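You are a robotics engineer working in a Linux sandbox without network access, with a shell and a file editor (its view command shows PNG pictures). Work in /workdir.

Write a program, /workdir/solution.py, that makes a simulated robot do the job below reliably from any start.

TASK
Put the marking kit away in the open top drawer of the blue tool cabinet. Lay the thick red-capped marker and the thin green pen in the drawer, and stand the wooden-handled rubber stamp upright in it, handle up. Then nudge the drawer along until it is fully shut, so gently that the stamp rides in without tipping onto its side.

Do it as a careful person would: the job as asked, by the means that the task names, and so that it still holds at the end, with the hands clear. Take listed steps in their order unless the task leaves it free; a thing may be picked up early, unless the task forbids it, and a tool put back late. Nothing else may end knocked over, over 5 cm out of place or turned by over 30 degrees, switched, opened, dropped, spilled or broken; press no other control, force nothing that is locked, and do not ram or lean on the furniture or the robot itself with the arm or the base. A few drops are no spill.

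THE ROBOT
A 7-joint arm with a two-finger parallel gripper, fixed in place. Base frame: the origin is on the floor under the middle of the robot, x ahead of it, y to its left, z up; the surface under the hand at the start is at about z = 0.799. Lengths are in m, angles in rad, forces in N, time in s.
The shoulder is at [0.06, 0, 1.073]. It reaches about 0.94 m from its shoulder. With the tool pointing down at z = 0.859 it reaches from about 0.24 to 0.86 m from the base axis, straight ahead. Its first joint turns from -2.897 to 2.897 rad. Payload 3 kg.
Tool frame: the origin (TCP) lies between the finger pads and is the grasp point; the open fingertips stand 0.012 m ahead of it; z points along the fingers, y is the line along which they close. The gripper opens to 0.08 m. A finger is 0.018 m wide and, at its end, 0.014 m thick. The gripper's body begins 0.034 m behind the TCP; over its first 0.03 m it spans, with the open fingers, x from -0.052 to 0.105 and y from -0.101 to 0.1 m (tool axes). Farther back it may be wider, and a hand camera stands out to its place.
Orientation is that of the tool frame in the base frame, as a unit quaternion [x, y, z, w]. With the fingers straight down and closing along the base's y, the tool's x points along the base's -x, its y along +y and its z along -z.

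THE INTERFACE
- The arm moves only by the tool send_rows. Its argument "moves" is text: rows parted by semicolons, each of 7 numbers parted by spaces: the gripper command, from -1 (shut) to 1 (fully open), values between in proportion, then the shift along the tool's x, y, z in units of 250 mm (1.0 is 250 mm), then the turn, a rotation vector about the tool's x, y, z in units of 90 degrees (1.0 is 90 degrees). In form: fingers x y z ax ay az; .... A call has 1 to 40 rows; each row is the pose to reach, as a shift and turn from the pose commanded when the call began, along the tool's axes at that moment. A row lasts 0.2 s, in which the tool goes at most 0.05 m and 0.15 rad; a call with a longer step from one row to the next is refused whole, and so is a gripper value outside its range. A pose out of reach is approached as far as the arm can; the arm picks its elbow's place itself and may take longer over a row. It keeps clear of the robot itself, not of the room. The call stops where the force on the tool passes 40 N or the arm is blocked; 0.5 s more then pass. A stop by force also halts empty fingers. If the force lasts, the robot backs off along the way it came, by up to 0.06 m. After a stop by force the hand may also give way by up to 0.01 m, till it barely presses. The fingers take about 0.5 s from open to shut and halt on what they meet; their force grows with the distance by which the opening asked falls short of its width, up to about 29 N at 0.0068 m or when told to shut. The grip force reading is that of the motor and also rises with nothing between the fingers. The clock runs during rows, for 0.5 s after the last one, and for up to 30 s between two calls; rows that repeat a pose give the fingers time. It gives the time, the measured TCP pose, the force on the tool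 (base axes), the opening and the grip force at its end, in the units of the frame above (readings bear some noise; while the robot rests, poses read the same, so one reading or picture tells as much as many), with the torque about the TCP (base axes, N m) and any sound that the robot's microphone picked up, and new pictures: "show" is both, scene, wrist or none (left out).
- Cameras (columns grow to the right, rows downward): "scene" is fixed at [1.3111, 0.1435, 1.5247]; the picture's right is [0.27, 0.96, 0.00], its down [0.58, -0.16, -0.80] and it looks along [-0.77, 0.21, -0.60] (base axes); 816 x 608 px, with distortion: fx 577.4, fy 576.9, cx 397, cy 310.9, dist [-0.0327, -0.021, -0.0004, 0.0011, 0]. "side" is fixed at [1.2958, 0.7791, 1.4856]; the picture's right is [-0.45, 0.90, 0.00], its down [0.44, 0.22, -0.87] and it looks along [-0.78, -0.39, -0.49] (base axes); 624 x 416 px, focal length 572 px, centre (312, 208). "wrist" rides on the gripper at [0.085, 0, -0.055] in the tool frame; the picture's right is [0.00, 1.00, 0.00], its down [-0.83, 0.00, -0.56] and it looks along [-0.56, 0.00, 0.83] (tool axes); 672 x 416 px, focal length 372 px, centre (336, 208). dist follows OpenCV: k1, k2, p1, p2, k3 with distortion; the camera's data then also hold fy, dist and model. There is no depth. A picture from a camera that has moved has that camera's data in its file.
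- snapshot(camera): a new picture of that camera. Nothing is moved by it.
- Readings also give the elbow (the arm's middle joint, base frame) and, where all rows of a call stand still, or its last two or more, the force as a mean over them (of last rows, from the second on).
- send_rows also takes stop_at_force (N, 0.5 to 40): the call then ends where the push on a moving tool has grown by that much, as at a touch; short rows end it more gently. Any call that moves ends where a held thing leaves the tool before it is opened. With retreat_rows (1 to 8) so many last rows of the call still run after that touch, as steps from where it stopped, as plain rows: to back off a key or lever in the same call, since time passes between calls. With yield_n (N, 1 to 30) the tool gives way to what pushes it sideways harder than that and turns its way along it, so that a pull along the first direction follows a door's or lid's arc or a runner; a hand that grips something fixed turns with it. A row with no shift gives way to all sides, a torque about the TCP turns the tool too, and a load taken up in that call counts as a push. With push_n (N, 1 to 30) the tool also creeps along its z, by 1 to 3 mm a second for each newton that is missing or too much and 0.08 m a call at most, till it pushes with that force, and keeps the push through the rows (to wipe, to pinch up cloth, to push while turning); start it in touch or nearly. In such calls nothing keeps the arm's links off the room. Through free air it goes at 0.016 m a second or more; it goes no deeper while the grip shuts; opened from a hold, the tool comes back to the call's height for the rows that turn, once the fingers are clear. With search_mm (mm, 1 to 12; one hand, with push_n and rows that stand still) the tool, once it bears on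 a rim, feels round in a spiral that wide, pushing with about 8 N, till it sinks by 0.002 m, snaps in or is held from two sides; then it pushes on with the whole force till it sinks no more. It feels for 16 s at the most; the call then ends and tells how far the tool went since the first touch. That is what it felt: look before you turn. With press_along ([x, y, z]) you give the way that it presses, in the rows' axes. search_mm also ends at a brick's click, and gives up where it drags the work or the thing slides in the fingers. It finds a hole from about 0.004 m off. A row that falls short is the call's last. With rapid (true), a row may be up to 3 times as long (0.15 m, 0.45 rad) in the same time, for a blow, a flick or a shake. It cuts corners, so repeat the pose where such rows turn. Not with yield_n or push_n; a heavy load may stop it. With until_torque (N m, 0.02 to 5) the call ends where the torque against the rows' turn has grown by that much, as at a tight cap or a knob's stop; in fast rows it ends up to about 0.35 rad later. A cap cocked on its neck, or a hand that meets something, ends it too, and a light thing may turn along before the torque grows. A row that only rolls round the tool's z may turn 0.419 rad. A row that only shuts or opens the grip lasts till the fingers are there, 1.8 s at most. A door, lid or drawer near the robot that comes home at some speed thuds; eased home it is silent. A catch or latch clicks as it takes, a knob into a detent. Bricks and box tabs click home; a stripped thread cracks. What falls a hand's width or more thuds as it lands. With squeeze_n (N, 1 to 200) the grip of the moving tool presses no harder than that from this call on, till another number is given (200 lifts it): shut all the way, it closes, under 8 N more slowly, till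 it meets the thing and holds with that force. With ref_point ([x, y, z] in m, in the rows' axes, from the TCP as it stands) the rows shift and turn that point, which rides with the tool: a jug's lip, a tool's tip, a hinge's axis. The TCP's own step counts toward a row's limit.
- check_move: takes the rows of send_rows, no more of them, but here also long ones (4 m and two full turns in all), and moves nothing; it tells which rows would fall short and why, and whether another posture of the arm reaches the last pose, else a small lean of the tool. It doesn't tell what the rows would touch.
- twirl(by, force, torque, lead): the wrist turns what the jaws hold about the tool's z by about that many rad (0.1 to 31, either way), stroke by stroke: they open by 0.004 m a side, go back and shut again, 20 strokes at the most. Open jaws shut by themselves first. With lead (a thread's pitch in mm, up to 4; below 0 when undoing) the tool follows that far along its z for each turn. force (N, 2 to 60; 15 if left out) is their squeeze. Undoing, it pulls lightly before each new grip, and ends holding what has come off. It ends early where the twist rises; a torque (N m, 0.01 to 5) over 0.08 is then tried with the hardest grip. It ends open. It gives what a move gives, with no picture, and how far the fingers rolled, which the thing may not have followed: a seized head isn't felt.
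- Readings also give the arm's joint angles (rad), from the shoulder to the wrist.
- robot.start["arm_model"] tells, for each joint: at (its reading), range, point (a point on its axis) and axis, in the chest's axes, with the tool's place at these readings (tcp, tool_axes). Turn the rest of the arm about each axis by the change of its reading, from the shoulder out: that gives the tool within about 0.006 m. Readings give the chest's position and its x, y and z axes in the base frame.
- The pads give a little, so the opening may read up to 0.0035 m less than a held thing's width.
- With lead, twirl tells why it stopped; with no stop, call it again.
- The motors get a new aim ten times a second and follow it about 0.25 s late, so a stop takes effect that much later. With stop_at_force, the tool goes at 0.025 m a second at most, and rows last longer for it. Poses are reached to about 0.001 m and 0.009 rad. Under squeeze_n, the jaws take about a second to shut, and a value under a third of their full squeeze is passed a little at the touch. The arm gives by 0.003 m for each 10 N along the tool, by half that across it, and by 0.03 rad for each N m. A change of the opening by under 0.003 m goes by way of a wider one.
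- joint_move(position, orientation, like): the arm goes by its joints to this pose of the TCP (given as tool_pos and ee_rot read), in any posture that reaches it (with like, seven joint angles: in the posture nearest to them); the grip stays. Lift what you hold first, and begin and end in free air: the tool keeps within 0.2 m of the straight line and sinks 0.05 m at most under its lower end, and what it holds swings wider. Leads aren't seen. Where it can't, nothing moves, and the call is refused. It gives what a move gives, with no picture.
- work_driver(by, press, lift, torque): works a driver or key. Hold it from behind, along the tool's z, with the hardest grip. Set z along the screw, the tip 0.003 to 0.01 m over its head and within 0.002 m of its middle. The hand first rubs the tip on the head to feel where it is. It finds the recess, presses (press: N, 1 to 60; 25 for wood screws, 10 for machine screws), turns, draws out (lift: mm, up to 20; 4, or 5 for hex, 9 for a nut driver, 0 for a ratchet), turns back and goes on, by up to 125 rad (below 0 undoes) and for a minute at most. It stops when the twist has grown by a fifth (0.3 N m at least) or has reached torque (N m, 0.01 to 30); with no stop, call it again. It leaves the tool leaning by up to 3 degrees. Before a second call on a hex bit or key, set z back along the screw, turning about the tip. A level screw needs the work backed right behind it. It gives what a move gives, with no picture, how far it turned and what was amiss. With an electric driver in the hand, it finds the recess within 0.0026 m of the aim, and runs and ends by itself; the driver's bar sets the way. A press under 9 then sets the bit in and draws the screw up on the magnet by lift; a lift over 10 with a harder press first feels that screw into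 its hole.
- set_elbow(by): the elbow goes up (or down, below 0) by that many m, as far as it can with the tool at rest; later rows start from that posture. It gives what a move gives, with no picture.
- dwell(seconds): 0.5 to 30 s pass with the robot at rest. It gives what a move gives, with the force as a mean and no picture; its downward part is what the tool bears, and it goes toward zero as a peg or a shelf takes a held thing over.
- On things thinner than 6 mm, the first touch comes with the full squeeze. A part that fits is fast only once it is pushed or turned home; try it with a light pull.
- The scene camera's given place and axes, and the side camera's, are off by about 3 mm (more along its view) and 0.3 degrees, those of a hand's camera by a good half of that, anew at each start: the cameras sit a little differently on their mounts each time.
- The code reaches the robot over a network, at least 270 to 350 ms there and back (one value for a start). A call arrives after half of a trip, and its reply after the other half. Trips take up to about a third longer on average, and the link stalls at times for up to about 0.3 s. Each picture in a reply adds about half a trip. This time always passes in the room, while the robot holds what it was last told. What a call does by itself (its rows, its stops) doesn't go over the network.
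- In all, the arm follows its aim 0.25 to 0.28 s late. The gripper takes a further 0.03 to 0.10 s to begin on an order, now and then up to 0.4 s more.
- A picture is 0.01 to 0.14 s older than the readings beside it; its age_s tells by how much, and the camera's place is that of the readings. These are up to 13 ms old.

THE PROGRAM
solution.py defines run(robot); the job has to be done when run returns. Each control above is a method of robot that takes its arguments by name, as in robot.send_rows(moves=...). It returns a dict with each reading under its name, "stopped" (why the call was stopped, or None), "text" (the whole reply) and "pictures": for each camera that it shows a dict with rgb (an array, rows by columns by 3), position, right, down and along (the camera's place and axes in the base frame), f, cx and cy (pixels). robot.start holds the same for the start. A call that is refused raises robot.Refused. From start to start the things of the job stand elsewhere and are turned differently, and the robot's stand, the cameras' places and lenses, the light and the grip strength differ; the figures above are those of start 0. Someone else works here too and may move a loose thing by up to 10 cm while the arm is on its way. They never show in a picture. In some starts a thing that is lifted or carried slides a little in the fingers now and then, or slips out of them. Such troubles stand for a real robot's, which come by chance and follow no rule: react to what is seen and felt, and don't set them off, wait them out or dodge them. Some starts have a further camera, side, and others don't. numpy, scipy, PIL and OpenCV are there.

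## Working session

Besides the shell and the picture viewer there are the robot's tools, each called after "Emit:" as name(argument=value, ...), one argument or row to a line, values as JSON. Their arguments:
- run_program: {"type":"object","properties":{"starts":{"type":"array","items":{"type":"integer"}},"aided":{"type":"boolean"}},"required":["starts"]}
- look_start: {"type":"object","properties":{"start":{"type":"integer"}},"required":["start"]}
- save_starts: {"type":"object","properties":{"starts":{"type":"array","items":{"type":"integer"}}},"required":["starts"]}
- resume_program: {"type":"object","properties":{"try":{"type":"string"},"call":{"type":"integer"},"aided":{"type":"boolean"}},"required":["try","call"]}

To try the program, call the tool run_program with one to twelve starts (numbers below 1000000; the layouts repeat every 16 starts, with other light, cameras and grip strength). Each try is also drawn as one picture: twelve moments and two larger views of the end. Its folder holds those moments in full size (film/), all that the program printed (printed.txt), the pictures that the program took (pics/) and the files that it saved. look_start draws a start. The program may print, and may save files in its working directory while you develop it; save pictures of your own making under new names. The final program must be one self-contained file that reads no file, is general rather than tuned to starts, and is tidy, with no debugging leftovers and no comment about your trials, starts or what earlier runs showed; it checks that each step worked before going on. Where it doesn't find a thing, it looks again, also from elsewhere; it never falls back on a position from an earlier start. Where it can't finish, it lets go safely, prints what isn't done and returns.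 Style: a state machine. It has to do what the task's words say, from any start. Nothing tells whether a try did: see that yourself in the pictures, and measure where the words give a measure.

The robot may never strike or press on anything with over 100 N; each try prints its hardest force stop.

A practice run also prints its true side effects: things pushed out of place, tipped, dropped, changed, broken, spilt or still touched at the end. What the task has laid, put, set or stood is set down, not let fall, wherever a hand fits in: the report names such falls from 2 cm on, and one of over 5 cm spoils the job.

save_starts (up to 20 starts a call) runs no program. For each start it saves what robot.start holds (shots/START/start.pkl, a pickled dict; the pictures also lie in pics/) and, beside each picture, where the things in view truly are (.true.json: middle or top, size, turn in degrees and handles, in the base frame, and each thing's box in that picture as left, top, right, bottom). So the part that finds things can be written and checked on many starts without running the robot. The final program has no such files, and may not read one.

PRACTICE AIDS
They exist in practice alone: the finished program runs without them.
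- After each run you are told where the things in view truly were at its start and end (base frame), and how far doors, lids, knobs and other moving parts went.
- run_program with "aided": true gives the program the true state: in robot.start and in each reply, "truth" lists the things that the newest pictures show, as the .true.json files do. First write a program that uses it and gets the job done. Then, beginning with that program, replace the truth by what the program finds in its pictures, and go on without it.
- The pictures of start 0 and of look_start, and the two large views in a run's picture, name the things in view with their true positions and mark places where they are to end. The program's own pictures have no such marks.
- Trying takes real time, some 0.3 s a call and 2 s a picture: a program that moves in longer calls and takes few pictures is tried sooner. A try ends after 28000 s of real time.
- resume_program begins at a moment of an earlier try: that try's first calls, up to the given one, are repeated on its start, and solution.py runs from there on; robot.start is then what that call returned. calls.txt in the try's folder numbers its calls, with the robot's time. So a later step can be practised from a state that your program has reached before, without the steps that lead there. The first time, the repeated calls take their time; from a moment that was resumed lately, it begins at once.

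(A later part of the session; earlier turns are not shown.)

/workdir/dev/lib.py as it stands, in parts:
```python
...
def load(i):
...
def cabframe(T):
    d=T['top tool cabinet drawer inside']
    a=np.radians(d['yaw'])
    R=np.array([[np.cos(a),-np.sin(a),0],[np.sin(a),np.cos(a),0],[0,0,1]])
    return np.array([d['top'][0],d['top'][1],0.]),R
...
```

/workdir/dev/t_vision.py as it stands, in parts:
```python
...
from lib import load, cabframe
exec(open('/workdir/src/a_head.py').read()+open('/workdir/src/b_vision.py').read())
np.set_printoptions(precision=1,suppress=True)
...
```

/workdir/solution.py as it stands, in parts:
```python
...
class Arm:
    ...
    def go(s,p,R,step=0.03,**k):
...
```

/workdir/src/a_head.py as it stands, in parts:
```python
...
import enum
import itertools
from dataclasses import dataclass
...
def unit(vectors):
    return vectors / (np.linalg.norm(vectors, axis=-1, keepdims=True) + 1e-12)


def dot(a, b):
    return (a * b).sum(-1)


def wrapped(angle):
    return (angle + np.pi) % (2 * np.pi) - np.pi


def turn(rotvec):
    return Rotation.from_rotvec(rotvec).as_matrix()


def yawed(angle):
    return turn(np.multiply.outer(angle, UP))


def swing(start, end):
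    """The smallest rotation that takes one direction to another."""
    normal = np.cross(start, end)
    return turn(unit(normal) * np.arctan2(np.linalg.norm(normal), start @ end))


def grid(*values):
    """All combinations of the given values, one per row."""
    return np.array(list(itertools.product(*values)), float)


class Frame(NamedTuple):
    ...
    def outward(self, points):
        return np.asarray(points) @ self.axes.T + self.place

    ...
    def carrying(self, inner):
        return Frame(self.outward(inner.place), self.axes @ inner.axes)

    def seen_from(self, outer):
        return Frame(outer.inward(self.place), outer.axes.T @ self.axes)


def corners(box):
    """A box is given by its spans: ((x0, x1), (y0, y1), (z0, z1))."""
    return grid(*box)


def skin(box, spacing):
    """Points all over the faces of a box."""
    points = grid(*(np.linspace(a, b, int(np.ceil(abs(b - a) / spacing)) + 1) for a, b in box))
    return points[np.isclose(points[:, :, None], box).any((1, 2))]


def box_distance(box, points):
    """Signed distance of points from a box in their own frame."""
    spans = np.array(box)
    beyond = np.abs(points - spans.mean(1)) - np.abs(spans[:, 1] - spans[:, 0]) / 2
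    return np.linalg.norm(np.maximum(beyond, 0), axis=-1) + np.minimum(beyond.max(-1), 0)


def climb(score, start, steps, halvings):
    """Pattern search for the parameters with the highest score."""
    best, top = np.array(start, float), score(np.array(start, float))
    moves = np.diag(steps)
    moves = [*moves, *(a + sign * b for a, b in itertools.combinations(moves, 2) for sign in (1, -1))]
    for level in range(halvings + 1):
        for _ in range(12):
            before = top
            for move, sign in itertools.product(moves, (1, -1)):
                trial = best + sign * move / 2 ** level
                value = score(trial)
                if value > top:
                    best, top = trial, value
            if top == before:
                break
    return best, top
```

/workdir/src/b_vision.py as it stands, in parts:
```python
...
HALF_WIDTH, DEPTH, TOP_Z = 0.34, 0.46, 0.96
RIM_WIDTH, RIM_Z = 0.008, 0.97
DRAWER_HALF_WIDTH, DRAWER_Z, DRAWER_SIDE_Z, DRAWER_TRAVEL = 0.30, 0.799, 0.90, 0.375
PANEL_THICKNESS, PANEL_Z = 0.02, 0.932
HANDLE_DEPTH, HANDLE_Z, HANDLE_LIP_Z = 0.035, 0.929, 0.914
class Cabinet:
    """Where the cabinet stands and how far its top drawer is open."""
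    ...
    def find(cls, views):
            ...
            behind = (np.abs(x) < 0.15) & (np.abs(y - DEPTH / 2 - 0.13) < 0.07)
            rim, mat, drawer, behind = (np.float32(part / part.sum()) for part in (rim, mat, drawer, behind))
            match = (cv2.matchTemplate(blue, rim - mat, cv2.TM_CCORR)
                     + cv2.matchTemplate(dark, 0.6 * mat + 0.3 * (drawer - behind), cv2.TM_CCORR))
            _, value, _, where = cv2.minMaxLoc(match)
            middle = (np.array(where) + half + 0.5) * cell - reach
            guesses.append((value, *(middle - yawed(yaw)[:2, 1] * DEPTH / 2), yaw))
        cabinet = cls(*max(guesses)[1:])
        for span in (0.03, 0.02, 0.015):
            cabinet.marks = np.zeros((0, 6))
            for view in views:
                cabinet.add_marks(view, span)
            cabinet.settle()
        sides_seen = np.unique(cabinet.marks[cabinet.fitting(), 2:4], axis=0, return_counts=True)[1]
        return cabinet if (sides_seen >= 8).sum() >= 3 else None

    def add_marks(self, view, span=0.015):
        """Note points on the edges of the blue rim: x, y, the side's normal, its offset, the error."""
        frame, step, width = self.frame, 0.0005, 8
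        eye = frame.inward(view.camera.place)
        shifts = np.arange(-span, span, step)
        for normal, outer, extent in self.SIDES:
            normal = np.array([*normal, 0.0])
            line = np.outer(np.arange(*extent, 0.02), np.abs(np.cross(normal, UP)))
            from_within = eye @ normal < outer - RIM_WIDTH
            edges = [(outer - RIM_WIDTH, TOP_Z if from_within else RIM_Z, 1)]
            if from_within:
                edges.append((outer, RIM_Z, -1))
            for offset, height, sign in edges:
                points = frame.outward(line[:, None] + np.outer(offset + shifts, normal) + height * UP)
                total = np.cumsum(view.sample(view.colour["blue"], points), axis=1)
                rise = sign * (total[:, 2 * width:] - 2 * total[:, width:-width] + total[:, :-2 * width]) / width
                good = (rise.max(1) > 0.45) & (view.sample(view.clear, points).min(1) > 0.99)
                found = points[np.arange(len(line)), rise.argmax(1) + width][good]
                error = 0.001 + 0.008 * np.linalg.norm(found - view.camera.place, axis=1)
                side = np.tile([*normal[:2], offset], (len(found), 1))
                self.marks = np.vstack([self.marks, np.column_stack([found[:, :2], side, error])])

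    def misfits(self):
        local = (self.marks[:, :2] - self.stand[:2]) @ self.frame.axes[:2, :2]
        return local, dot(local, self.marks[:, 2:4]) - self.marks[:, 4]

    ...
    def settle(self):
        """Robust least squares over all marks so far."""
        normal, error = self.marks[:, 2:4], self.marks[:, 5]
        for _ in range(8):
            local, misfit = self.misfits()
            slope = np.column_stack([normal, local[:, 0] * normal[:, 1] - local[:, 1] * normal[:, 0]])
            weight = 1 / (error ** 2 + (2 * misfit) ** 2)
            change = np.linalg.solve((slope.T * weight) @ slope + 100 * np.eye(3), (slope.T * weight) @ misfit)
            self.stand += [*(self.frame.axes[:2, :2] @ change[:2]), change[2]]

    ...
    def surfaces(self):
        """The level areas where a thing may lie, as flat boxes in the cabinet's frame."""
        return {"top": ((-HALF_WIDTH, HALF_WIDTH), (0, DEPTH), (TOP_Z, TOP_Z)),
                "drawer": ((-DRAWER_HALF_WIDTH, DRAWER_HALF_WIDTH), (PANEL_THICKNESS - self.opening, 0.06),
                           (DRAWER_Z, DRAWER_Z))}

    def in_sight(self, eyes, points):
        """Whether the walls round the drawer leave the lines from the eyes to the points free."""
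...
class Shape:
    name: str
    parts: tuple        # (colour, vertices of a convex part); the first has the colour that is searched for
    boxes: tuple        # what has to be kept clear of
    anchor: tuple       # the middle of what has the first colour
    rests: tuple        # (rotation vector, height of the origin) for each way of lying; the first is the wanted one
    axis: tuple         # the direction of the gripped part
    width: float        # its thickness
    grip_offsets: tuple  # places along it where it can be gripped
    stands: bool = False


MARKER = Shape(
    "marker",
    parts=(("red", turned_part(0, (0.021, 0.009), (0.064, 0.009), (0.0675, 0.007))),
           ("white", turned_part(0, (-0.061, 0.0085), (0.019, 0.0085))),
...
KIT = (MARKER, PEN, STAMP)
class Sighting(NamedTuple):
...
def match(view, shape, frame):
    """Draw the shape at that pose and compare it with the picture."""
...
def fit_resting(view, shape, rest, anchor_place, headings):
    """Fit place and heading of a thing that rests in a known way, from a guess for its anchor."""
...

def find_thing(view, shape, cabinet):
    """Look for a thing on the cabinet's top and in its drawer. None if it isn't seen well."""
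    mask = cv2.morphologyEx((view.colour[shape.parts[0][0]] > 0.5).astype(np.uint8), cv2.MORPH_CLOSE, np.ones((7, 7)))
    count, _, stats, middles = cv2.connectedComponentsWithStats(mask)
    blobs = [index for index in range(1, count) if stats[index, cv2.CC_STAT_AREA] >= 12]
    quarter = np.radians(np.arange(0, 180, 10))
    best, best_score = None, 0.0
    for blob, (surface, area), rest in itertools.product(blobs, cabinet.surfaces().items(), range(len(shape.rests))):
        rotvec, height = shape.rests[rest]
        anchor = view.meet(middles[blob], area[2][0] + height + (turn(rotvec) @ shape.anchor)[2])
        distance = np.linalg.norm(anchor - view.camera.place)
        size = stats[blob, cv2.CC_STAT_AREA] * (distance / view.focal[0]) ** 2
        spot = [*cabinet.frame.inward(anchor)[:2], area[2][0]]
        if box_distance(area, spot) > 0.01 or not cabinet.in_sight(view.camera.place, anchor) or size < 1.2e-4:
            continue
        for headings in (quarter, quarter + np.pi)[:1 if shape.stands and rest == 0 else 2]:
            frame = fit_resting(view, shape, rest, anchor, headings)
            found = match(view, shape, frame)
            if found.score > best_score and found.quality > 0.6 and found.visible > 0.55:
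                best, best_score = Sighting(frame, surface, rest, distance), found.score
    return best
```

```bash
cd /workdir; python3 - <<'EOF'
s=open('src/b_vision.py').read()
s=s.replace("def add_marks(self, view, span=0.015):","def add_marks(self, view, span=0.035):")
s=s.replace("error = 0.001 + 0.008 * np.linalg.norm(found - view.camera.place, axis=1)","error = 0.0015 + 0.013 * np.linalg.norm(found - view.camera.place, axis=1) ** 2")
s=s.replace("for span in (0.03, 0.02, 0.015):","for span in (0.04, 0.03):")
s=s.replace("""        for _ in range(8):
            local, misfit = self.misfits()""","""        for strictness in (0, 0, 0.5, 1, 1, 2, 2, 2):
            local, misfit = self.misfits()""").replace("(2 * misfit) ** 2","(strictness * misfit) ** 2")
s=s.replace('''def find_thing(view, shape, cabinet):''','''def is_convincing(found):
    return found.quality > 0.6 and found.visible > 0.55


def track_thing(view, shape, known):
    """Fit a thing anew near where it was. None if it isn't seen well there."""
    level = known.frame.axes @ turn(shape.rests[known.rest][0]).T
    anchor = known.frame.outward(shape.anchor)
    frame = fit_resting(view, shape, known.rest, anchor, [np.arctan2(level[1, 0], level[0, 0])])
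    found = match(view, shape, frame)
    if is_convincing(found) and found.quality > 0.8 and np.linalg.norm(frame.place - known.frame.place) < 0.012:
        return known._replace(frame=frame, distance=np.linalg.norm(anchor - view.camera.place))
    return None


def find_thing(view, shape, cabinet):''')
s=s.replace("if found.score > best_score and found.quality > 0.6 and found.visible > 0.55:","if found.score > best_score and is_convincing(found):")
open('src/b_vision.py','w').write(s)
EOF
cat > src/c_plan.py <<'EOF'
# --------------------------------------------------------------------------- the arm's shape and reach
# A stance is a pose of the tool as six numbers: x, y, z, its heading about the vertical,
# and its roll and pitch away from pointing down. Headings are not wrapped, so that going
# evenly from one stance to another turns the last joint the way round that it can go.

DOWN = np.diag([-1.0, 1.0, -1.0])
SHOULDER = np.array([0.06, 0.0, 1.073])
UPPER_ARM, FOREARM, FOREARM_BEND, WRIST_OFFSET, HAND_LENGTH = 0.3266, 0.3928, 0.2116, 0.088, 0.207
EASY_REACH, FULL_REACH = 0.685, 0.713
LAST_JOINT_MIDDLE, LAST_JOINT_SWING = -0.785, 2.86
FULL_OPENING = 0.08
WRIST_CAMERA = Frame(np.array([0.085, 0.0, -0.055]), turn([0, -0.596, 0]) @ yawed(np.pi / 2))
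HAND_BOXES = (((-0.026, 0.026), (-0.102, 0.102), (-0.055, -0.034)), ((-0.033, 0.033), (-0.104, 0.104), (-0.12, -0.055)),
              ((-0.053, -0.03), (-0.018, 0.018), (-0.088, -0.048)), ((0.07, 0.112), (-0.02, 0.02), (-0.09, -0.05)),
              ((0.033, 0.07), (-0.008, 0.008), (-0.105, -0.07)))
HAND_POINTS = np.vstack([skin(box, 0.021) for box in HAND_BOXES])
FLANGE_BALLS = np.array([[0, 0, -0.15], [0, 0, -0.2], [0, 0, -0.25], [-0.03, -0.03, -0.15]])


def finger_boxes(opening):
    half = opening / 2
    return [((-depth, depth), (side * (half + inner), side * (half + outer)), height)
            for side in (1, -1)
            for depth, inner, outer, height in ((0.009, 0, 0.014, (-0.01, 0.012)), (0.011, 0.008, 0.026, (-0.036, -0.012)))]


def finger_points(opening):
    return np.vstack([skin(box, 0.01) for box in finger_boxes(opening)])


def axes_of(stances):
    lean = np.concatenate([stances[..., 4:6], np.zeros_like(stances[..., :1])], -1)
    return yawed(stances[..., 3]) @ DOWN @ turn(lean)


def frame_of(stance):
    return Frame(stance[:3], axes_of(stance))


def placed(points, stances):
    """Points of the tool frame, in the base frame for each of the stances."""
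    return points @ axes_of(stances).transpose(0, 2, 1) + stances[:, None, :3]


class Posture(NamedTuple):
    elbow: np.ndarray
    wrist: np.ndarray
    wrist_axis: np.ndarray
    stretch: np.ndarray
    bend: np.ndarray
    last_joint: np.ndarray


def posture(places, axes):
    """How the arm holds the tool with its elbow up."""
    x, y, z = np.moveaxis(axes, -1, 0)
    flange = places - HAND_LENGTH * z
    forearm = unit(flange - SHOULDER)
    for _ in range(5):
        offset = unit(forearm - dot(forearm, z)[..., None] * z)
        wrist = flange - WRIST_OFFSET * offset
        stretch = np.linalg.norm(wrist - SHOULDER, axis=-1)
        ahead = unit(wrist - SHOULDER)
        above = unit(UP - ahead[..., 2:] * ahead)
        rise, dip = (np.arccos(np.clip((a * a + stretch ** 2 - b * b) / (2 * a * stretch), -1, 1))[..., None]
                     for a, b in ((UPPER_ARM, FOREARM), (FOREARM, UPPER_ARM)))
        forearm = np.cos(dip + FOREARM_BEND) * ahead - np.sin(dip + FOREARM_BEND) * above
    elbow = SHOULDER + UPPER_ARM * (np.cos(rise) * ahead + np.sin(rise) * above)
    bend = np.arccos(np.clip(dot(forearm, z), -1, 1)) * np.sign(dot(offset, above) + 0.15)
    last_joint = LAST_JOINT_MIDDLE + wrapped(np.arctan2(dot(offset, y), -dot(offset, x)) - LAST_JOINT_MIDDLE)
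    return Posture(elbow, wrist, np.cross(z, offset), stretch, bend, last_joint)


def stances_of(places, axes, last_joint=None):
    """The stances for poses of the tool."""
    level_z = axes[..., 2, :]
    lean = np.stack([level_z[..., 1], -level_z[..., 0], np.zeros(level_z.shape[:-1])], -1)
    lean = -unit(lean) * np.arccos(np.clip(-level_z[..., 2:], -1, 1))
    level = axes @ turn(-lean)
    heading = np.arctan2(-level[..., 1, 0], -level[..., 0, 0])
    if last_joint is None:
        last_joint = posture(places, axes).last_joint
    expected = np.arctan2(places[..., 1], places[..., 0] - SHOULDER[0]) - last_joint
    return np.concatenate([places, (expected + wrapped(heading - expected))[..., None], lean[..., :2]], -1)


def strain(stances):
    """0 for an easy posture, rising to 1 at the arm's limits."""
    arm = posture(stances[:, :3], axes_of(stances))
    return np.maximum.reduce([
        np.zeros(len(stances)),
        (arm.stretch - EASY_REACH) / (FULL_REACH - EASY_REACH),
        (0.36 - np.linalg.norm((arm.wrist - SHOULDER)[:, :2], axis=1)) / 0.14,
        (0.40 - np.linalg.norm((stances[:, :3] - SHOULDER)[:, :2], axis=1)) / 0.12,
        (0.6 - arm.bend) / 0.35,
        (arm.bend - 2.2) / 0.3,
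        (np.abs(arm.last_joint - LAST_JOINT_MIDDLE) - (LAST_JOINT_SWING - 0.55)) / 0.4])


def within_reach(stances, stretch=FULL_REACH - 0.0005):
    """Draw stances that lie too far out toward the shoulder."""
    stances = np.array(stances, float)
    for _ in range(2):
        arm = posture(stances[..., :3], axes_of(stances))
        stances[..., :2] -= unit((arm.wrist - SHOULDER)[..., :2]) * np.maximum(arm.stretch - stretch, 0)[..., None]
    return stances


def backed(stances, distance):
    """The stances moved back along the fingers."""
    return stances - distance * np.concatenate([axes_of(stances)[..., 2], np.zeros_like(stances[..., :3])], -1)


def between(start, goal, shares):
    return within_reach(start + np.outer(shares, goal - start))


def limbs(stances):
    """Balls round the wrist and the forearm: middles for each stance, and radii."""
    arm = posture(stances[:, :3], axes_of(stances))
    wrist = arm.wrist[:, None] + arm.wrist_axis[:, None] * np.array([-0.055, 0, 0.055])[:, None]
    forearm = arm.wrist[:, None] + (arm.elbow - arm.wrist)[:, None] * np.array([0.25, 0.5, 0.75, 1])[:, None]
    return np.concatenate([placed(FLANGE_BALLS, stances), wrist, forearm], 1), np.repeat([0.052, 0.062, 0.08], [4, 3, 4])


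# --------------------------------------------------------------------------- planning

AMPLE = 0.02
HOVER = 0.09
TIP_GAP = 0.0015


class Held(NamedTuple):
    shape: Shape
    frame: Frame        # in the tool frame

    def points(self):
        return self.frame.outward(np.vstack([skin(box, 0.012) for box in self.shape.boxes]))


class Room:
    """What the arm has to keep clear of."""

    def __init__(self, cabinet, things, opening=None):
        self.cabinet = cabinet
        out = cabinet.opening if opening is None else opening
        across, inner = (-HALF_WIDTH, HALF_WIDTH), DRAWER_HALF_WIDTH
        self.floors = [(across, (0, DEPTH), (0, TOP_Z)), ((-inner, inner), (-out, 0), (0.7, DRAWER_Z))]
        self.walls = [
            (across, (0, RIM_WIDTH), (0.7, RIM_Z)), (across, (DEPTH - RIM_WIDTH, DEPTH), (0.7, RIM_Z)),
            ((-inner - 0.02, inner + 0.02), (-out - HANDLE_DEPTH, -out + PANEL_THICKNESS), (0.7, PANEL_Z)),
            ((-2, 2), (DEPTH + 0.01, 1), (0, 3)), ((-2, -HALF_WIDTH - 0.34), (0, 1), (0, 3))]
        for side in (1, -1):
            self.walls += [((side * (HALF_WIDTH - RIM_WIDTH), side * HALF_WIDTH), (0, DEPTH), (0.7, RIM_Z)),
                           ((side * inner, side * (inner + 0.02)), (-out, 0), (0.7, DRAWER_SIDE_Z))]
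        # Glassware hardly shows in pictures, so the part of the top that is beyond the kit is shunned.
        kit = [cabinet.frame.inward(seen.frame.place)[0] for seen in things.values() if seen.surface == "top"]
        self.walls.append(((max([0.0, *kit]) + 0.125, HALF_WIDTH + 0.1), (0.02, DEPTH), (TOP_Z, TOP_Z + 0.17)))
        self.things = things

    def distance(self, points):
        """From the nearest wall or thing."""
        local = self.cabinet.frame.inward(points).astype(np.float32)
        gaps = [box_distance(box, local) - 0.002 for box in self.walls]
        for shape, seen in self.things.items():
            local = seen.frame.inward(points).astype(np.float32)
            gaps += [box_distance(box, local) - 0.001 - 0.007 * seen.distance for box in shape.boxes]
        return np.min(gaps, 0)

    def height(self, points):
        """From the nearest surface that things lie on."""
        local = self.cabinet.frame.inward(points).astype(np.float32)
        return np.min([box_distance(box, local) for box in self.floors], 0)

    def spare(self, stances, opening, held=None, landing=True):
        """The room left at each stance, AMPLE at most. For a landing, fingertips and load may go down to a surface."""
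        tips = finger_points(opening) if held is None else np.vstack([finger_points(opening), held.points()])
        tips = placed(tips, stances)
        height = self.height(tips).min(1)
        if landing:
            height = np.where(height > -0.003, AMPLE, height)
        balls, radii = limbs(stances)
        body = np.concatenate([placed(HAND_POINTS, stances), balls], 1)
        radii = np.concatenate([np.full(len(HAND_POINTS), 0.003), radii])
        gaps = np.minimum(self.distance(body), self.height(body)) - radii
        return np.minimum.reduce([height, self.distance(tips).min(1), gaps.min(1), np.full(len(stances), AMPLE)])

    def leg_spare(self, start, goal, opening, held, landing):
        count = int(max(np.linalg.norm((goal - start)[:3]) / 0.015, np.linalg.norm((goal - start)[3:]) / 0.12)) + 2
        stances = between(start, goal, np.linspace(0, 1, count))
        if strain(stances).max() > max(1.0, strain(stances[:1])[0]) + 0.05:
            return -1.0
        return self.spare(stances, opening, held, landing).min()

    def route(self, start, goal, opening, held=None):
        """Stances that lead up, across and down to the goal, as low as is safe. None if there is no way."""
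        ends = self.spare(np.array([start, goal]), opening, held)
        best, most = None, min(0.0, ends[0]) - 0.002
        for height in (0.0, 1.0, 1.015, 1.03, 1.05, 1.075, 1.1, 1.13, 1.17, 1.22):
            corner = [stance if stance[2] > height - 0.005 else within_reach([*stance[:2], height, *stance[3:]], 0.708)
                      for stance in (start, goal)]
            upright = min(self.leg_spare(start, corner[0], opening, held, True),
                          self.leg_spare(corner[1], goal, opening, held, True))
            spare = self.leg_spare(*corner, opening, held, False)
            if upright < min(0.0, ends[0]) - 0.002:
                continue
            if spare > most + 0.002:
                best, most = [*corner, goal], spare
            if spare > AMPLE - 0.003:
                break
        return best


def crowding(spare):
    return np.where(spare > 0, 1.5 * (1 - spare / AMPLE) ** 2, np.inf)


def effort(stances):
    value = strain(stances)
    return np.where(value <= 1, value ** 2, np.inf)


def cheapest(costs, surcharge, most, batch=80):
    """Indices in the order of cost plus surcharge; the surcharge is worked out only as far as needed."""
    order = np.argsort(costs)[:np.isfinite(costs).sum()]
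    totals = np.full(len(costs), np.inf)
    for first in range(0, len(order), batch):
        chosen = order[first:first + batch]
        totals[chosen] = costs[chosen] + surcharge(chosen)
        bound = costs[order[first + batch]] if first + batch < len(order) else np.inf
        while totals.min() < bound:
            index = totals.argmin()
            totals[index] = np.inf
            yield index
            most -= 1
            if most == 0:
                return


def travel(stances, start):
    return 0.3 * np.linalg.norm(stances[:, :3] - start[:3], axis=1) + 0.08 * np.linalg.norm(stances[:, 3:] - start[3:], axis=1)


class Grip(NamedTuple):
    stance: np.ndarray
    opening: float
    held: Held


def grips(room, shape, start):
    """Ways to grip a thing, the best first."""
    seen = room.things[shape]
    along = seen.frame.axes @ shape.axis
    floor = room.cabinet.surfaces()[seen.surface][2][0]
    upright = along[2] > 0.8
    if upright:
        options = grid([0], np.radians(np.arange(0, 360, 10)), [0], np.radians(np.arange(-50, 61, 5)), [0], [0.02, 0.012])
        direction = seen.frame.axes[:, 0]
    else:
        skews = [0] if shape.stands else [0, -0.3, 0.3, -0.55, 0.55, -0.8, 0.8]
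        roll = 0.007 * shape.width / 0.001
        options = grid(shape.grip_offsets, [0, np.pi], [0, -roll, roll], np.radians(np.arange(-25, 56, 8 + 1 / 3)),
                       skews, [0.011, 0.006])
        direction = along
    offset, heading, roll, pitch, skew, play = options.T
    opening = np.minimum(2 * play + (shape.width + 0.018 * np.abs(np.sin(skew))) / np.cos(skew), FULL_OPENING)
    spots = seen.frame.place + np.outer(offset, along)
    axes = axes_of(np.column_stack([spots, np.arctan2(direction[1], direction[0]) + heading + skew, roll, pitch]))
    tip_drop = dot(np.abs(axes[:, 2]), np.column_stack([np.full(len(axes), 0.009), opening / 2 + 0.014, np.full(len(axes), 0.012)]))
    back = np.maximum(floor + TIP_GAP + tip_drop - spots[:, 2], 0) / -axes[:, 2, 2]
    stances = stances_of(spots - back[:, None] * axes[..., 2], axes)

    lean_now = np.arccos(np.clip(-axes[:, 2, 2], -1, 1))
    lean_later = np.arccos(np.clip(-axes[..., 2] @ (along if shape.stands else UP), -1, 1))
    costs = (8 * np.abs(offset) + 0.6 * (lean_now ** 2 + lean_later ** 2) + 0.6 * (roll != 0) + 2 * np.abs(skew)
             + 0.3 * (play < play.max()) + 0.15 * np.abs(np.sin(heading)) + effort(stances) + travel(stances, start))
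    others = Room(room.cabinet, {other: known for other, known in room.things.items() if other is not shape})
    own = seen.frame.outward(np.vstack([skin(box, 0.012) for box in shape.boxes]))

    def surcharge(chosen):
        spare = np.empty(len(chosen))
        for width in np.unique(opening[chosen]):
            same = opening[chosen] == width
            spare[same] = np.minimum(others.spare(stances[chosen[same]], width),
                                     others.spare(backed(stances[chosen[same]], 0.02), width))
        local = (own - stances[chosen, None, :3]) @ axes[chosen]
        palm = np.min([box_distance(box, local).min(1) for box in HAND_BOXES], 0)
        swung = (own - spots[chosen, None]) @ yawed(-skew[chosen]) + spots[chosen, None]
        blocked = (skew[chosen] != 0) & (others.distance(swung).min(1) < 0.004)
        return crowding(np.minimum(spare, 2 * palm - 0.006)) + np.where(blocked, np.inf, 0)

    for index in cheapest(costs, surcharge, 25):
        aligned = Frame(spots[index], yawed(skew[index])).carrying(Frame(seen.frame.place - spots[index], seen.frame.axes))
        yield Grip(stances[index], opening[index], Held(shape, aligned.seen_from(frame_of(stances[index]))))


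def levelled(tool_axes, held):
    """The tool's axes, turned as little as makes the held thing stand or lie as it should."""
    along = tool_axes @ held.frame.axes @ held.shape.axis
    return swing(along, UP if held.shape.stands else unit(along * [1, 1, 0])) @ tool_axes


def release_opening(shape):
    return shape.width + (0.03 if shape.stands else 0.018)


def landing_height(axes, held, floor):
    """The TCP's height at which the held thing or a fingertip touches the floor."""
    resting = floor + held.shape.rests[0][1] - axes[..., 2, :] @ held.frame.place
    tips = (axes[..., 2, :] @ finger_points(release_opening(held.shape)).T).min(-1)
    return np.maximum(resting, floor - tips)


def landings(room, held, start, surface="drawer"):
    """Stances that set the held thing down on a surface, lengthwise to the drawer's travel; the best first."""
    cabinet = room.cabinet
    (left, right), (front, back), (floor, _) = cabinet.surfaces()[surface]
    back = min(back, 0.0) if surface == "drawer" else back
    x, y, skew = grid(np.arange(left + 0.06, right - 0.05, 0.03), np.arange(front + 0.08, back - 0.06, 0.03),
                      np.radians(np.arange(0, 360, 15))).T
    tool_axes = levelled(axes_of(start), held)
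    length = tool_axes @ held.frame.axes[:, 0]
    axes = yawed(cabinet.stand[2] + np.pi / 2 + skew - np.arctan2(length[1], length[0])) @ tool_axes
    spots = cabinet.frame.outward(np.column_stack([x, y, np.full(len(x), floor)]))
    places = spots - axes @ held.frame.place
    places[:, 2] = landing_height(axes, held, floor)
    stances = stances_of(places, axes)
    costs = 0.6 * np.abs(np.sin(skew)) + 2 * np.abs(y - (front + back) / 2) + effort(stances) + 2 * travel(stances, start)
    opening = release_opening(held.shape)

    def surcharge(chosen):
        apart = room.distance(placed(held.points(), stances[chosen])).min(1)
        spare = np.minimum(room.spare(stances[chosen], opening), room.spare(backed(stances[chosen], 0.05), opening))
        return 2 * crowding(np.minimum(spare, (apart - 0.015) / 2.5).clip(max=AMPLE))

    for index in cheapest(costs, surcharge, 12):
        yield stances[index]


def viewpoints(room, points, start, shunned=()):
    """Stances from which the wrist camera shows the points, the best first; away from the shunned ones."""
    distance, heading, pitch = grid([0.24, 0.3, 0.36, 0.42, 0.5], np.radians(np.arange(0, 360, 15)),
                                    np.radians([-10, 0, 12, 24, 36])).T
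    axes = axes_of(np.column_stack([np.zeros((len(pitch), 3)), heading, np.zeros(len(pitch)), pitch]))
    aim = unit(WRIST_CAMERA.axes @ [0, -0.12, 1])
    places = points.mean(0) - distance[:, None] * (axes @ aim) - axes @ WRIST_CAMERA.place
    stances = within_reach(stances_of(places, axes), EASY_REACH)
    local = WRIST_CAMERA.inward((points - stances[:, None, :3]) @ axes)
    u, v = np.moveaxis(local[..., :2] / np.maximum(local[..., 2:], 1e-3), -1, 0)
    eyes = placed(WRIST_CAMERA.place[None], stances)
    shown = (np.abs(u) < 0.87) & (v > -0.53) & (v < np.where(np.abs(u) < 0.33, 0.53, 0.25)) & room.cabinet.in_sight(eyes, points)
    sight = unit(eyes[:, 0] - points.mean(0))
    costs = 4 * (1 - shown.mean(1)) + 1.5 * distance + 1.5 * (1 - sight[:, 2]) + effort(stances) + travel(stances, start)
    for stance in shunned:
        costs += np.maximum(1 - np.abs(wrapped(stances[:, 3] - stance[3])), 0) * (np.linalg.norm(stances[:, :3] - stance[:3], axis=1) < 0.2)
    for index in cheapest(costs, lambda chosen: 3 * crowding(room.spare(stances[chosen], FULL_OPENING, landing=False)), 12):
        yield stances[index]


def nudges(room, start):
    """Stances in which the shut fingertips just touch the handle's lip, the best first."""
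    cabinet = room.cabinet
    x, lean, heading = grid(np.arange(-0.15, 0.151, 0.05), [0.3, 0.42, 0.55], [np.pi / 2, -np.pi / 2]).T
    axes = turn(np.outer(lean, [1, 0, 0])) @ yawed(heading) @ DOWN
    tips = corners(((-0.009, 0.009), (0, 0), (0.012, 0.012))) @ axes.transpose(0, 2, 1)
    leading = tips[np.arange(len(x)), tips[..., 1].argmax(1)]
    lip = np.column_stack([x, np.full(len(x), -cabinet.opening - HANDLE_DEPTH), np.full(len(x), HANDLE_LIP_Z)])
    stances = stances_of(cabinet.frame.outward(lip - leading), cabinet.frame.axes @ axes)
    inward = np.append(cabinet.frame.axes[:, 1], np.zeros(3))
    shut = Room(cabinet, {}, opening=0.0)
    costs = (3 * np.abs(x) + np.abs(lean - 0.42) + travel(stances, start)
             + np.max([effort(stances + run * inward) for run in np.linspace(-0.04, cabinet.opening + 0.02, 12)], 0)
             + crowding(shut.spare(stances + (cabinet.opening - 0.025) * inward, 0.0)))
    return [stances[index] for index in np.argsort(costs) if np.isfinite(costs[index])]


EOF
cat > dev/t_plan.py <<'EOF'
import sys,time; sys.path.insert(0,'/workdir/dev')
from lib import load, cabframe
exec(''.join(open(f'/workdir/src/{n}.py').read() for n in ['a_head','b_vision','c_plan']))
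np.set_printoptions(precision=2,suppress=True,linewidth=200)
N={'marker':'marker pen','pen':'pen','stamp':'rubber stamp'}
def setup(i):
    s,T=load(i); o,R=cabframe(T); o=o+R@[0,.139,0]
    c=Cabinet(o[0],o[1],np.arctan2(R[1,0],R[0,0])); c.opening=.36
    things={sh:Sighting(Frame(np.array([*T[N[sh.name]]['centre'][:2],TOP_Z+sh.rests[0][1]]),yawed(np.radians(T[N[sh.name]]['yaw']))),'top',0,0.2) for sh in KIT}
    st=stances_of(np.array(s['tool_pos']),Rotation.from_quat(s['ee_rot']).as_matrix(),s['joint angles'][6])
    return s,c,things,st
if __name__=='__main__':
  q=np.array([[.5,.2,1,.4,.2,.3],[.5,.2,1,2.4,-.3,.1]]); print(stances_of(q[:,:3],axes_of(q)), WRIST_CAMERA.axes.T)
  for i in map(int,sys.argv[1:]):
    s,c,things,st=setup(i)
    P=posture(st[:3],axes_of(st)); print('==',i,'q6,q7',P.bend.round(2),P.last_joint.round(2),s['joint angles'][5:],P.elbow,s['elbow'])
    for sh in KIT:
        t=time.time(); room=Room(c,things); rest=Room(c,{k:v for k,v in things.items() if k is not sh}); done=False
        for n,g in enumerate(grips(room,sh,st)):
            r0=room.route(st,backed(g.stance,HOVER),0.08)
            if r0 is None: continue
            for m,l in enumerate(landings(rest,g.held,g.stance)):
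                r=rest.route(g.stance,l,sh.width,g.held)
                if r is not None: done=True;break
            if done:break
        if not done: print('  FAIL',sh.name); continue
        fr=frame_of(l).carrying(g.held.frame)
        print(f'  {sh.name:6s} n{n},{m} lean',np.degrees(g.stance[4:]).round(),'held',g.held.frame.place*100,f'open {g.opening:.3f} strain',strain(np.array([g.stance,l])),'spare',100*rest.spare(np.array([g.stance,l]),g.opening),f'h {r[0][2]:.3f}','to',c.frame.inward(fr.place)[:2],(c.frame.axes.T@fr.axes[:,0])[:2],f'dh {l[3]-g.stance[3]:.1f} {time.time()-t:.1f}s')
        things[sh]=Sighting(fr,'drawer',0,.2); st=backed(l,HOVER)
    room=Room(c,things); nd=nudges(room,st)
    print('  push',c.frame.inward(nd[0][:3]),nd[0][4:],strain(nd[0][None]),len(nd))
EOF
python3 dev/t_plan.py $(seq 0 15)
```

```text
[[ 0.5  0.2  1.   0.4  0.2  0.3]
 [ 0.5  0.2  1.   2.4 -0.3  0.1]] [[ 0.    1.    0.  ]
 [-0.83  0.   -0.56]
 [-0.56  0.    0.83]]
== 0 q6,q7 -1.35 0.7 [1.351, 0.688] [ 0.03 -0.03  1.4 ] [0.0273, -0.024, 1.3986]
  marker n23,4 lean [  7. -17.] held [ 2.11 -0.04  0.5 ] open 0.045 strain [0.4  0.29] spare [2. 2.] h 1.100 to [ 0.15 -0.14] [-0. -1.] dh -0.7 82.4s
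  FAIL pen
  stamp  n10,5 lean [ -0. -15.] held [0. 0. 0.] open 0.066 strain [0.   0.61] spare [2. 2.] h 1.050 to [ 0.06 -0.17] [-0. -1.] dh -0.3 3.0sTraceback (most recent call last):
  File "/workdir/dev/t_plan.py", line 31, in <module>
    print('  push',c.frame.inward(nd[0][:3]),nd[0][4:],strain(nd[0][None]),len(nd))
                                  ~~^^^
IndexError: list index out of range
```

```bash
cd /workdir; python3 - <<'EOF'
s=open('src/c_plan.py').read()
s=s.replace("""    bend: np.ndarray
""","""    twist: np.ndarray
    bend: np.ndarray
""")
s=s.replace("""    bend = np.arccos(np.clip(dot(forearm, z), -1, 1)) * np.sign(dot(offset, above) + 0.15)
""","""    wrist_axis = np.cross(z, offset)
    twist, bend = (np.arccos(np.clip(cosine, -1, 1)) for cosine in (dot(wrist_axis, np.cross(ahead, above)), dot(forearm, z)))
""")
s=s.replace("Posture(elbow, wrist, np.cross(z, offset), stretch, bend, last_joint)","Posture(elbow, wrist, wrist_axis, stretch, twist, bend, last_joint)")
s=s.replace("""        (0.6 - arm.bend) / 0.35,
""","""        (arm.twist - 1.0) / 0.7,
        (0.6 - arm.bend) / 0.35,
""")
s=s.replace('''        local = self.cabinet.frame.inward(points).astype(np.float32)
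        gaps = [box_distance(box, local) - 0.002 for box in self.walls]
        for shape, seen in self.things.items():
            local = seen.frame.inward(points).astype(np.float32)
            gaps += [box_distance(box, local) - 0.001 - 0.007 * seen.distance for box in shape.boxes]
        return np.min(gaps, 0)
''','''        gaps = [box_distance(self.walls, self.cabinet.frame.inward(points)) - 0.002]
        gaps += [box_distance(shape.boxes, seen.frame.inward(points)) - 0.001 - 0.007 * seen.distance
                 for shape, seen in self.things.items()]
        return np.min(gaps, 0)
''')
s=s.replace('''        local = self.cabinet.frame.inward(points).astype(np.float32)
        return np.min([box_distance(box, local) for box in self.floors], 0)
''','''        return box_distance(self.floors, self.cabinet.frame.inward(points))
''')
s=s.replace("palm = np.min([box_distance(box, local).min(1) for box in HAND_BOXES], 0)","palm = box_distance(HAND_BOXES, local).min(1)")
s=s.replace("def finger_points(opening):","@functools.lru_cache(maxsize=None)\ndef finger_points(opening):")
s=s.replace("        return self.frame.outward(np.vstack([skin(box, 0.012) for box in self.shape.boxes]))","        return self.frame.outward(self.shape.skin)")
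s=s.replace("own = seen.frame.outward(np.vstack([skin(box, 0.012) for box in shape.boxes]))","own = seen.frame.outward(shape.skin)")
open('src/c_plan.py','w').write(s)
s=open('src/a_head.py').read()
s=s.replace("import itertools","import functools\nimport itertools")
a=s.index("def box_distance"); b=s.index("def climb")
s=s[:a]+'''def box_distance(boxes, points):
    """Signed distance of points from the nearest of some boxes, all in one frame."""
    coordinates = np.ascontiguousarray(np.moveaxis(np.atleast_2d(points), -1, 0), np.float32)
    nearest = np.inf
    for box in boxes:
        x, y, z = (np.abs(values - float(a + b) / 2) - abs(float(b - a)) / 2 for values, (a, b) in zip(coordinates, box))
        outside = np.sqrt(np.maximum(x, 0) ** 2 + np.maximum(y, 0) ** 2 + np.maximum(z, 0) ** 2)
        nearest = np.minimum(nearest, outside + np.minimum(np.maximum(np.maximum(x, y), z), 0))
    return nearest


'''+s[b:]
open('src/a_head.py','w').write(s)
s=open('src/b_vision.py').read()
s=s.replace("box_distance(area, spot) > 0.01","box_distance([area], spot)[0] > 0.01")
s=s.replace('''    stands: bool = False
''','''    stands: bool = False

    @functools.cached_property
    def skin(self):
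        return np.vstack([skin(box, 0.012) for box in self.boxes])
''')
open('src/b_vision.py','w').write(s)
EOF
timeout 500 python3 dev/t_plan.py $(seq 0 15)
```

```text
[[ 0.5  0.2  1.   0.4  0.2  0.3]
 [ 0.5  0.2  1.   2.4 -0.3  0.1]] [[ 0.    1.    0.  ]
 [-0.83  0.   -0.56]
 [-0.56  0.    0.83]]
== 0 q6,q7 1.35 0.7 [1.351, 0.688] [ 0.03 -0.03  1.4 ] [0.0273, -0.024, 1.3986]
  marker n0,0 lean [ -0. -17.] held [-0.29  0.    0.77] open 0.039 strain [0.17 0.  ] spare [0.68 2.  ] h 1.130 to [ 0.12 -0.14] [ 0. -1.] dh -0.4 0.2s
  pen    n0,0 lean [-0.  0.] held [0.   0.   0.85] open 0.032 strain [0.   0.17] spare [1.86 2.  ] h 1.075 to [ 0.03 -0.17] [ 0. -1.] dh 0.2 0.2s
  stamp  n0,0 lean [-0.  0.] held [0. 0. 0.] open 0.066 strain [0.   0.21] spare [2. 2.] h 1.075 to [-0.06 -0.17] [-0. -1.] dh -0.3 0.1s
  push [ 0.   -0.41  0.92] [-0.   -0.42] [0.] 37
== 1 q6,q7 1.28 -1.54 [1.283, -1.534] [ 0.06 -0.01  1.4 ] [0.0579, -0.0086, 1.4009]
  marker n0,0 lean [ -0. -17.] held [-3.16  0.    1.63] open 0.039 strain [0.   0.03] spare [2. 2.] h 1.170 to [ 0.18 -0.14] [-0.5  -0.87] dh -0.1 0.2s
  pen    n0,0 lean [-0.  0.] held [0.   0.   0.85] open 0.032 strain [0.   0.01] spare [2. 2.] h 1.015 to [ 0.03 -0.17] [-0. -1.] dh 1.2 0.1s
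  stamp  n0,0 lean [-0.  0.] held [0. 0. 0.] open 0.066 strain [0.   0.11] spare [2. 2.] h 1.075 to [-0.06 -0.17] [ 0. -1.] dh -1.1 0.1s
  push [ 0.   -0.41  0.92] [-0.   -0.42] [0.] 40
== 2 q6,q7 1.4 1.39 [1.403, 1.379] [ 0.05 -0.04  1.4 ] [0.0489, -0.0373, 1.3979]
  marker n0,0 lean [-0.  0.] held [-0.3   0.    0.45] open 0.039 strain [0.   0.18] spare [2. 2.] h 1.100 to [ 0.15 -0.17] [-0. -1.] dh 0.3 0.1s
  pen    n0,0 lean [-0.  0.] held [-4.2   0.    0.85] open 0.022 strain [0.   0.56] spare [0.16 2.  ] h 1.015 to [ 0.06 -0.14] [ 0. -1.] dh -0.1 0.6s
  stamp  n0,0 lean [ -0. -35.] held [0. 0. 0.] open 0.066 strain [0.17 0.14] spare [2. 2.] h 1.075 to [-0.06 -0.14] [ 0.71 -0.71] dh 0.8 0.1s
  push [ 0.05 -0.41  0.92] [-0.   -0.42] [0.33] 20
== 3 q6,q7 1.54 1.53 [1.552, 1.398] [ 0.06 -0.11  1.38] [0.0019, -0.1031, 1.3788]
  marker n0,0 lean [-0.  8.] held [-0.3   0.    0.53] open 0.039 strain [0. 0.] spare [2. 2.] h 1.015 to [-0.12 -0.17] [-0. -1.] dh -1.4 0.1s
  pen    n0,0 lean [-0.  0.] held [0.   0.   0.85] open 0.032 strain [0.   0.02] spare [2. 2.] h 1.075 to [ 0.   -0.17] [0. 1.] dh -0.1 0.1s
  stamp  n0,0 lean [-0.  0.] held [0. 0. 0.] open 0.066 strain [0. 0.] spare [2. 2.] h 1.075 to [ 0.09 -0.17] [0. 1.] dh -1.6 0.1s
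  push [ 0.   -0.41  0.92] [-0.   -0.42] [0.] 31
== 4 q6,q7 1.49 0.44 [1.487, 0.433] [ 0.05 -0.01  1.4 ] [0.0428, -0.0061, 1.3988]
  marker n0,0 lean [-0.  0.] held [-0.3   0.    0.45] open 0.039 strain [0.   0.08] spare [2. 2.] h 1.130 to [ 0.12 -0.17] [-0. -1.] dh -0.3 0.2s
  pen    n0,0 lean [-0.  0.] held [0.   0.   0.85] open 0.032 strain [0.   0.44] spare [2. 2.] h 1.015 to [ 0.03 -0.14] [ 0. -1.] dh -1.2 0.2s
  stamp  n0,0 lean [-0.  0.] held [0. 0. 0.] open 0.066 strain [0.   0.45] spare [2. 2.] h 1.075 to [-0.06 -0.17] [-0.  1.] dh -0.2 0.1s
  push [ 0.   -0.41  0.92] [-0.   -0.42] [0.] 40
== 5 q6,q7 1.59 0.93 [1.595, 0.867] [-0.02 -0.1   1.37] [-0.0357, -0.0872, 1.3685]
  marker n0,0 lean [-0. 17.] held [-0.29  0.    0.6 ] open 0.039 strain [0.94 0.  ] spare [1.35 2.  ] h 1.075 to [-0.12 -0.17] [-0. -1.] dh -3.0 0.1s
  pen    n0,0 lean [ -0. -17.] held [-2.11 -0.    1.74] open 0.032 strain [0.05 0.06] spare [2.   1.69] h 1.075 to [ 0.09 -0.14] [ 0.5  -0.87] dh 0.2 0.2s
  stamp  n0,0 lean [-0.  0.] held [0. 0. 0.] open 0.066 strain [0.   0.04] spare [2. 2.] h 1.075 to [-0.03 -0.17] [-0. -1.] dh -1.7 0.1s
  push [ 0.05 -0.41  0.92] [-0.  -0.3] [0.36] 12
== 6 q6,q7 1.36 0.41 [1.361, 0.377] [-0.06 -0.05  1.37] [-0.0624, -0.0402, 1.373]
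  marker n0,0 lean [-0.  0.] held [-0.3  -0.    0.45] open 0.039 strain [0.   0.08] spare [2. 2.] h 1.015 to [ 0.09 -0.17] [-0. -1.] dh -0.3 0.1s
  pen    n0,0 lean [ -0. -17.] held [-0.   0.   1.1] open 0.032 strain [0.   0.43] spare [1.95 1.76] h 1.015 to [-0.03 -0.17] [ 0.5  -0.87] dh 0.6 0.1s
  stamp  n0,0 lean [ -0. -40.] held [0. 0. 0.] open 0.066 strain [0.32 0.  ] spare [2. 2.] h 1.075 to [-0.21 -0.17] [-0. -1.] dh 1.5 0.1s
  push [ 0.   -0.41  0.92] [-0.   -0.42] [0.3] 23
== 7 q6,q7 1.43 0.09 [1.431, 0.079] [ 0.05 -0.    1.4 ] [0.0455, 0.0004, 1.3964]
  marker n0,0 lean [ -0. -25.] held [-4.17  0.    2.74] open 0.039 strain [0.   0.02] spare [1.59 1.12] h 1.015 to [ 0.09 -0.11] [0. 1.] dh 1.3 0.2s
  pen    n0,0 lean [-0.  0.] held [0.   0.   0.85] open 0.032 strain [0.   0.28] spare [2. 2.] h 1.015 to [-0.   -0.17] [0. 1.] dh 0.0 0.1s
  stamp  n0,0 lean [ -0. -30.] held [0. 0. 0.] open 0.066 strain [0.29 0.  ] spare [2. 2.] h 1.075 to [-0.18 -0.17] [0. 1.] dh 1.9 0.1s
  push [ 0.   -0.41  0.92] [-0.   -0.42] [0.] 38
== 8 q6,q7 1.42 1.55 [1.438, 1.398] [ 0.06 -0.06  1.39] [0.0005, -0.0575, 1.389]
  marker n0,0 lean [-0.  0.] held [-0.3   0.    0.45] open 0.039 strain [0.   0.09] spare [2. 2.] h 1.015 to [ 0.12 -0.17] [-0. -1.] dh 1.3 0.1s
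  pen    n0,0 lean [-0.  0.] held [-0.    0.    0.85] open 0.032 strain [0.   0.43] spare [2. 2.] h 1.015 to [ 0.03 -0.14] [0. 1.] dh -0.1 0.1s
  stamp  n0,0 lean [ -0. -20.] held [0. 0. 0.] open 0.066 strain [0. 0.] spare [2. 2.] h 1.075 to [-0.09 -0.17] [-0.  1.] dh 1.6 0.1s
  push [ 0.   -0.41  0.92] [-0.   -0.42] [0.] 34
== 9 q6,q7 1.47 0.63 [1.47, 0.63] [0.06 0.   1.4 ] [0.0625, 0.0046, 1.401]
  marker n0,0 lean [-0. -8.] held [-0.3   0.    0.62] open 0.039 strain [0.  0.4] spare [2. 2.] h 1.130 to [ 0.15 -0.14] [ 0. -1.] dh -0.1 0.2s
  pen    n0,0 lean [-0.  0.] held [ 4.8  -0.    0.85] open 0.022 strain [0.   0.38] spare [0.59 2.  ] h 1.015 to [ 0.06 -0.17] [ 0. -1.] dh 1.3 0.5s
  stamp  n0,0 lean [ -0. -45.] held [0. 0. 0.] open 0.066 strain [0.75 0.  ] spare [1.72 1.72] h 1.075 to [-0.09 -0.17] [0. 1.] dh 2.2 0.2s
  push [ 0.05 -0.41  0.92] [-0.   -0.42] [0.33] 20
== 10 q6,q7 1.6 0.55 [1.597, 0.487] [-0.06 -0.07  1.37] [-0.0751, -0.0561, 1.3662]
  marker n0,0 lean [-0.  0.] held [ 0.3  -0.    0.45] open 0.039 strain [0.   0.02] spare [1.91 2.  ] h 1.015 to [ 0.   -0.17] [0. 1.] dh 1.5 0.1s
  pen    n0,0 lean [-0.  0.] held [-0.    0.    0.85] open 0.032 strain [0. 0.] spare [2. 2.] h 1.015 to [ 0.09 -0.17] [-0. -1.] dh 0.6 0.1s
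  stamp  n0,0 lean [ -0. -20.] held [0. 0. 0.] open 0.066 strain [0.15 0.  ] spare [2. 2.] h 1.075 to [-0.15 -0.17] [-0. -1.] dh 1.0 0.2s
  push [ 0.   -0.41  0.92] [-0.   -0.42] [0.] 40
== 11 q6,q7 1.49 1.09 [1.496, 1.108] [ 0.01 -0.1   1.38] [0.015, -0.1006, 1.3795]
  marker n0,0 lean [-0.  0.] held [-3.4   0.    0.45] open 0.039 strain [0. 0.] spare [1.92 1.9 ] h 1.015 to [ 0.12 -0.17] [-0.  1.] dh -0.2 0.1s
  pen    n0,0 lean [-0. -8.] held [-2.37  0.    1.33] open 0.032 strain [0.   0.62] spare [1.53 2.  ] h 1.015 to [ 0.03 -0.14] [0. 1.] dh -0.2 0.1s
  stamp  n0,0 lean [ -0. -30.] held [0. 0. 0.] open 0.066 strain [0.02 0.  ] spare [2. 2.] h 1.075 to [-0.12 -0.17] [ 0. -1.] dh 1.4 0.1s
  push [ 0.05 -0.41  0.92] [-0.   -0.42] [0.09] 20
== 12 q6,q7 1.36 -0.39 [1.358, -0.351] [ 0.06 -0.    1.4 ] [0.0588, -0.0167, 1.3966]
  marker n0,0 lean [-0.  0.] held [-0.3   0.    0.45] open 0.039 strain [0.   0.03] spare [2. 2.] h 1.015 to [ 0.03 -0.17] [-0. -1.] dh -0.2 0.1s
  pen    n0,0 lean [-0.  0.] held [-0.    0.    0.85] open 0.032 strain [0. 0.] spare [2. 2.] h 1.015 to [ 0.12 -0.17] [-0. -1.] dh 1.1 0.1s
  stamp  n0,0 lean [ -0. -15.] held [0. 0. 0.] open 0.066 strain [0. 0.] spare [1.76 2.  ] h 1.100 to [ 0.21 -0.17] [-0.  1.] dh -1.0 0.2s
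  push [ 0.   -0.41  0.92] [-0.   -0.42] [0.] 40
== 13 q6,q7 1.5 -1.62 [1.503, -1.613] [ 0.06 -0.03  1.4 ] [0.0555, -0.0282, 1.3982]
  marker n0,0 lean [-0.  0.] held [-0.3  -0.    0.45] open 0.039 strain [0.   0.01] spare [2. 2.] h 1.015 to [ 0.03 -0.17] [-0. -1.] dh -0.4 0.1s
  pen    n0,0 lean [-0.  0.] held [0.   0.   0.85] open 0.032 strain [0. 0.] spare [2. 2.] h 1.015 to [ 0.12 -0.17] [-0. -1.] dh 0.4 0.1s
  stamp  n0,0 lean [ -0. -25.] held [0. 0. 0.] open 0.066 strain [0. 0.] spare [2. 2.] h 1.075 to [-0.18 -0.17] [0. 1.] dh 0.7 0.1s
  push [ 0.   -0.41  0.92] [-0.   -0.42] [0.] 40
== 14 q6,q7 1.51 1.62 [1.531, 1.454] [ 0.06 -0.07  1.39] [0.0001, -0.0665, 1.3874]
  FAIL marker
  pen    n0,0 lean [-0.  0.] held [0.   0.   0.85] open 0.032 strain [0. 0.] spare [0.94 2.  ] h 1.015 to [ 0.   -0.17] [-0. -1.] dh 1.5 0.1s
  stamp  n0,0 lean [ -0. -15.] held [0. 0. 0.] open 0.066 strain [0.08 0.  ] spare [2. 2.] h 1.075 to [ 0.09 -0.17] [0. 1.] dh 1.3 0.1s
  push [ 0.   -0.41  0.92] [-0.   -0.42] [0.] 35
== 15 q6,q7 1.33 1.53 [1.333, 1.511] [0.06 0.05 1.4 ] [0.0506, 0.0459, 1.3957]
  marker n0,0 lean [-0.  0.] held [0.3  0.   0.45] open 0.039 strain [0.19 0.03] spare [1.65 2.  ] h 1.015 to [ 0.03 -0.17] [0. 1.] dh -1.0 0.1s
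  pen    n0,0 lean [-0. -8.] held [-0.    0.    0.98] open 0.032 strain [0.  0.1] spare [2.   1.88] h 1.015 to [ 0.15 -0.17] [0. 1.] dh 0.0 0.1s
  stamp  n0,0 lean [ -0. -40.] held [0. 0. 0.] open 0.066 strain [0.59 0.32] spare [2. 2.] h 1.075 to [-0.12 -0.14] [ 0.26 -0.97] dh 0.9 0.1s
  push [ 0.05 -0.41  0.92] [-0.  -0.3] [0.46] 12
```

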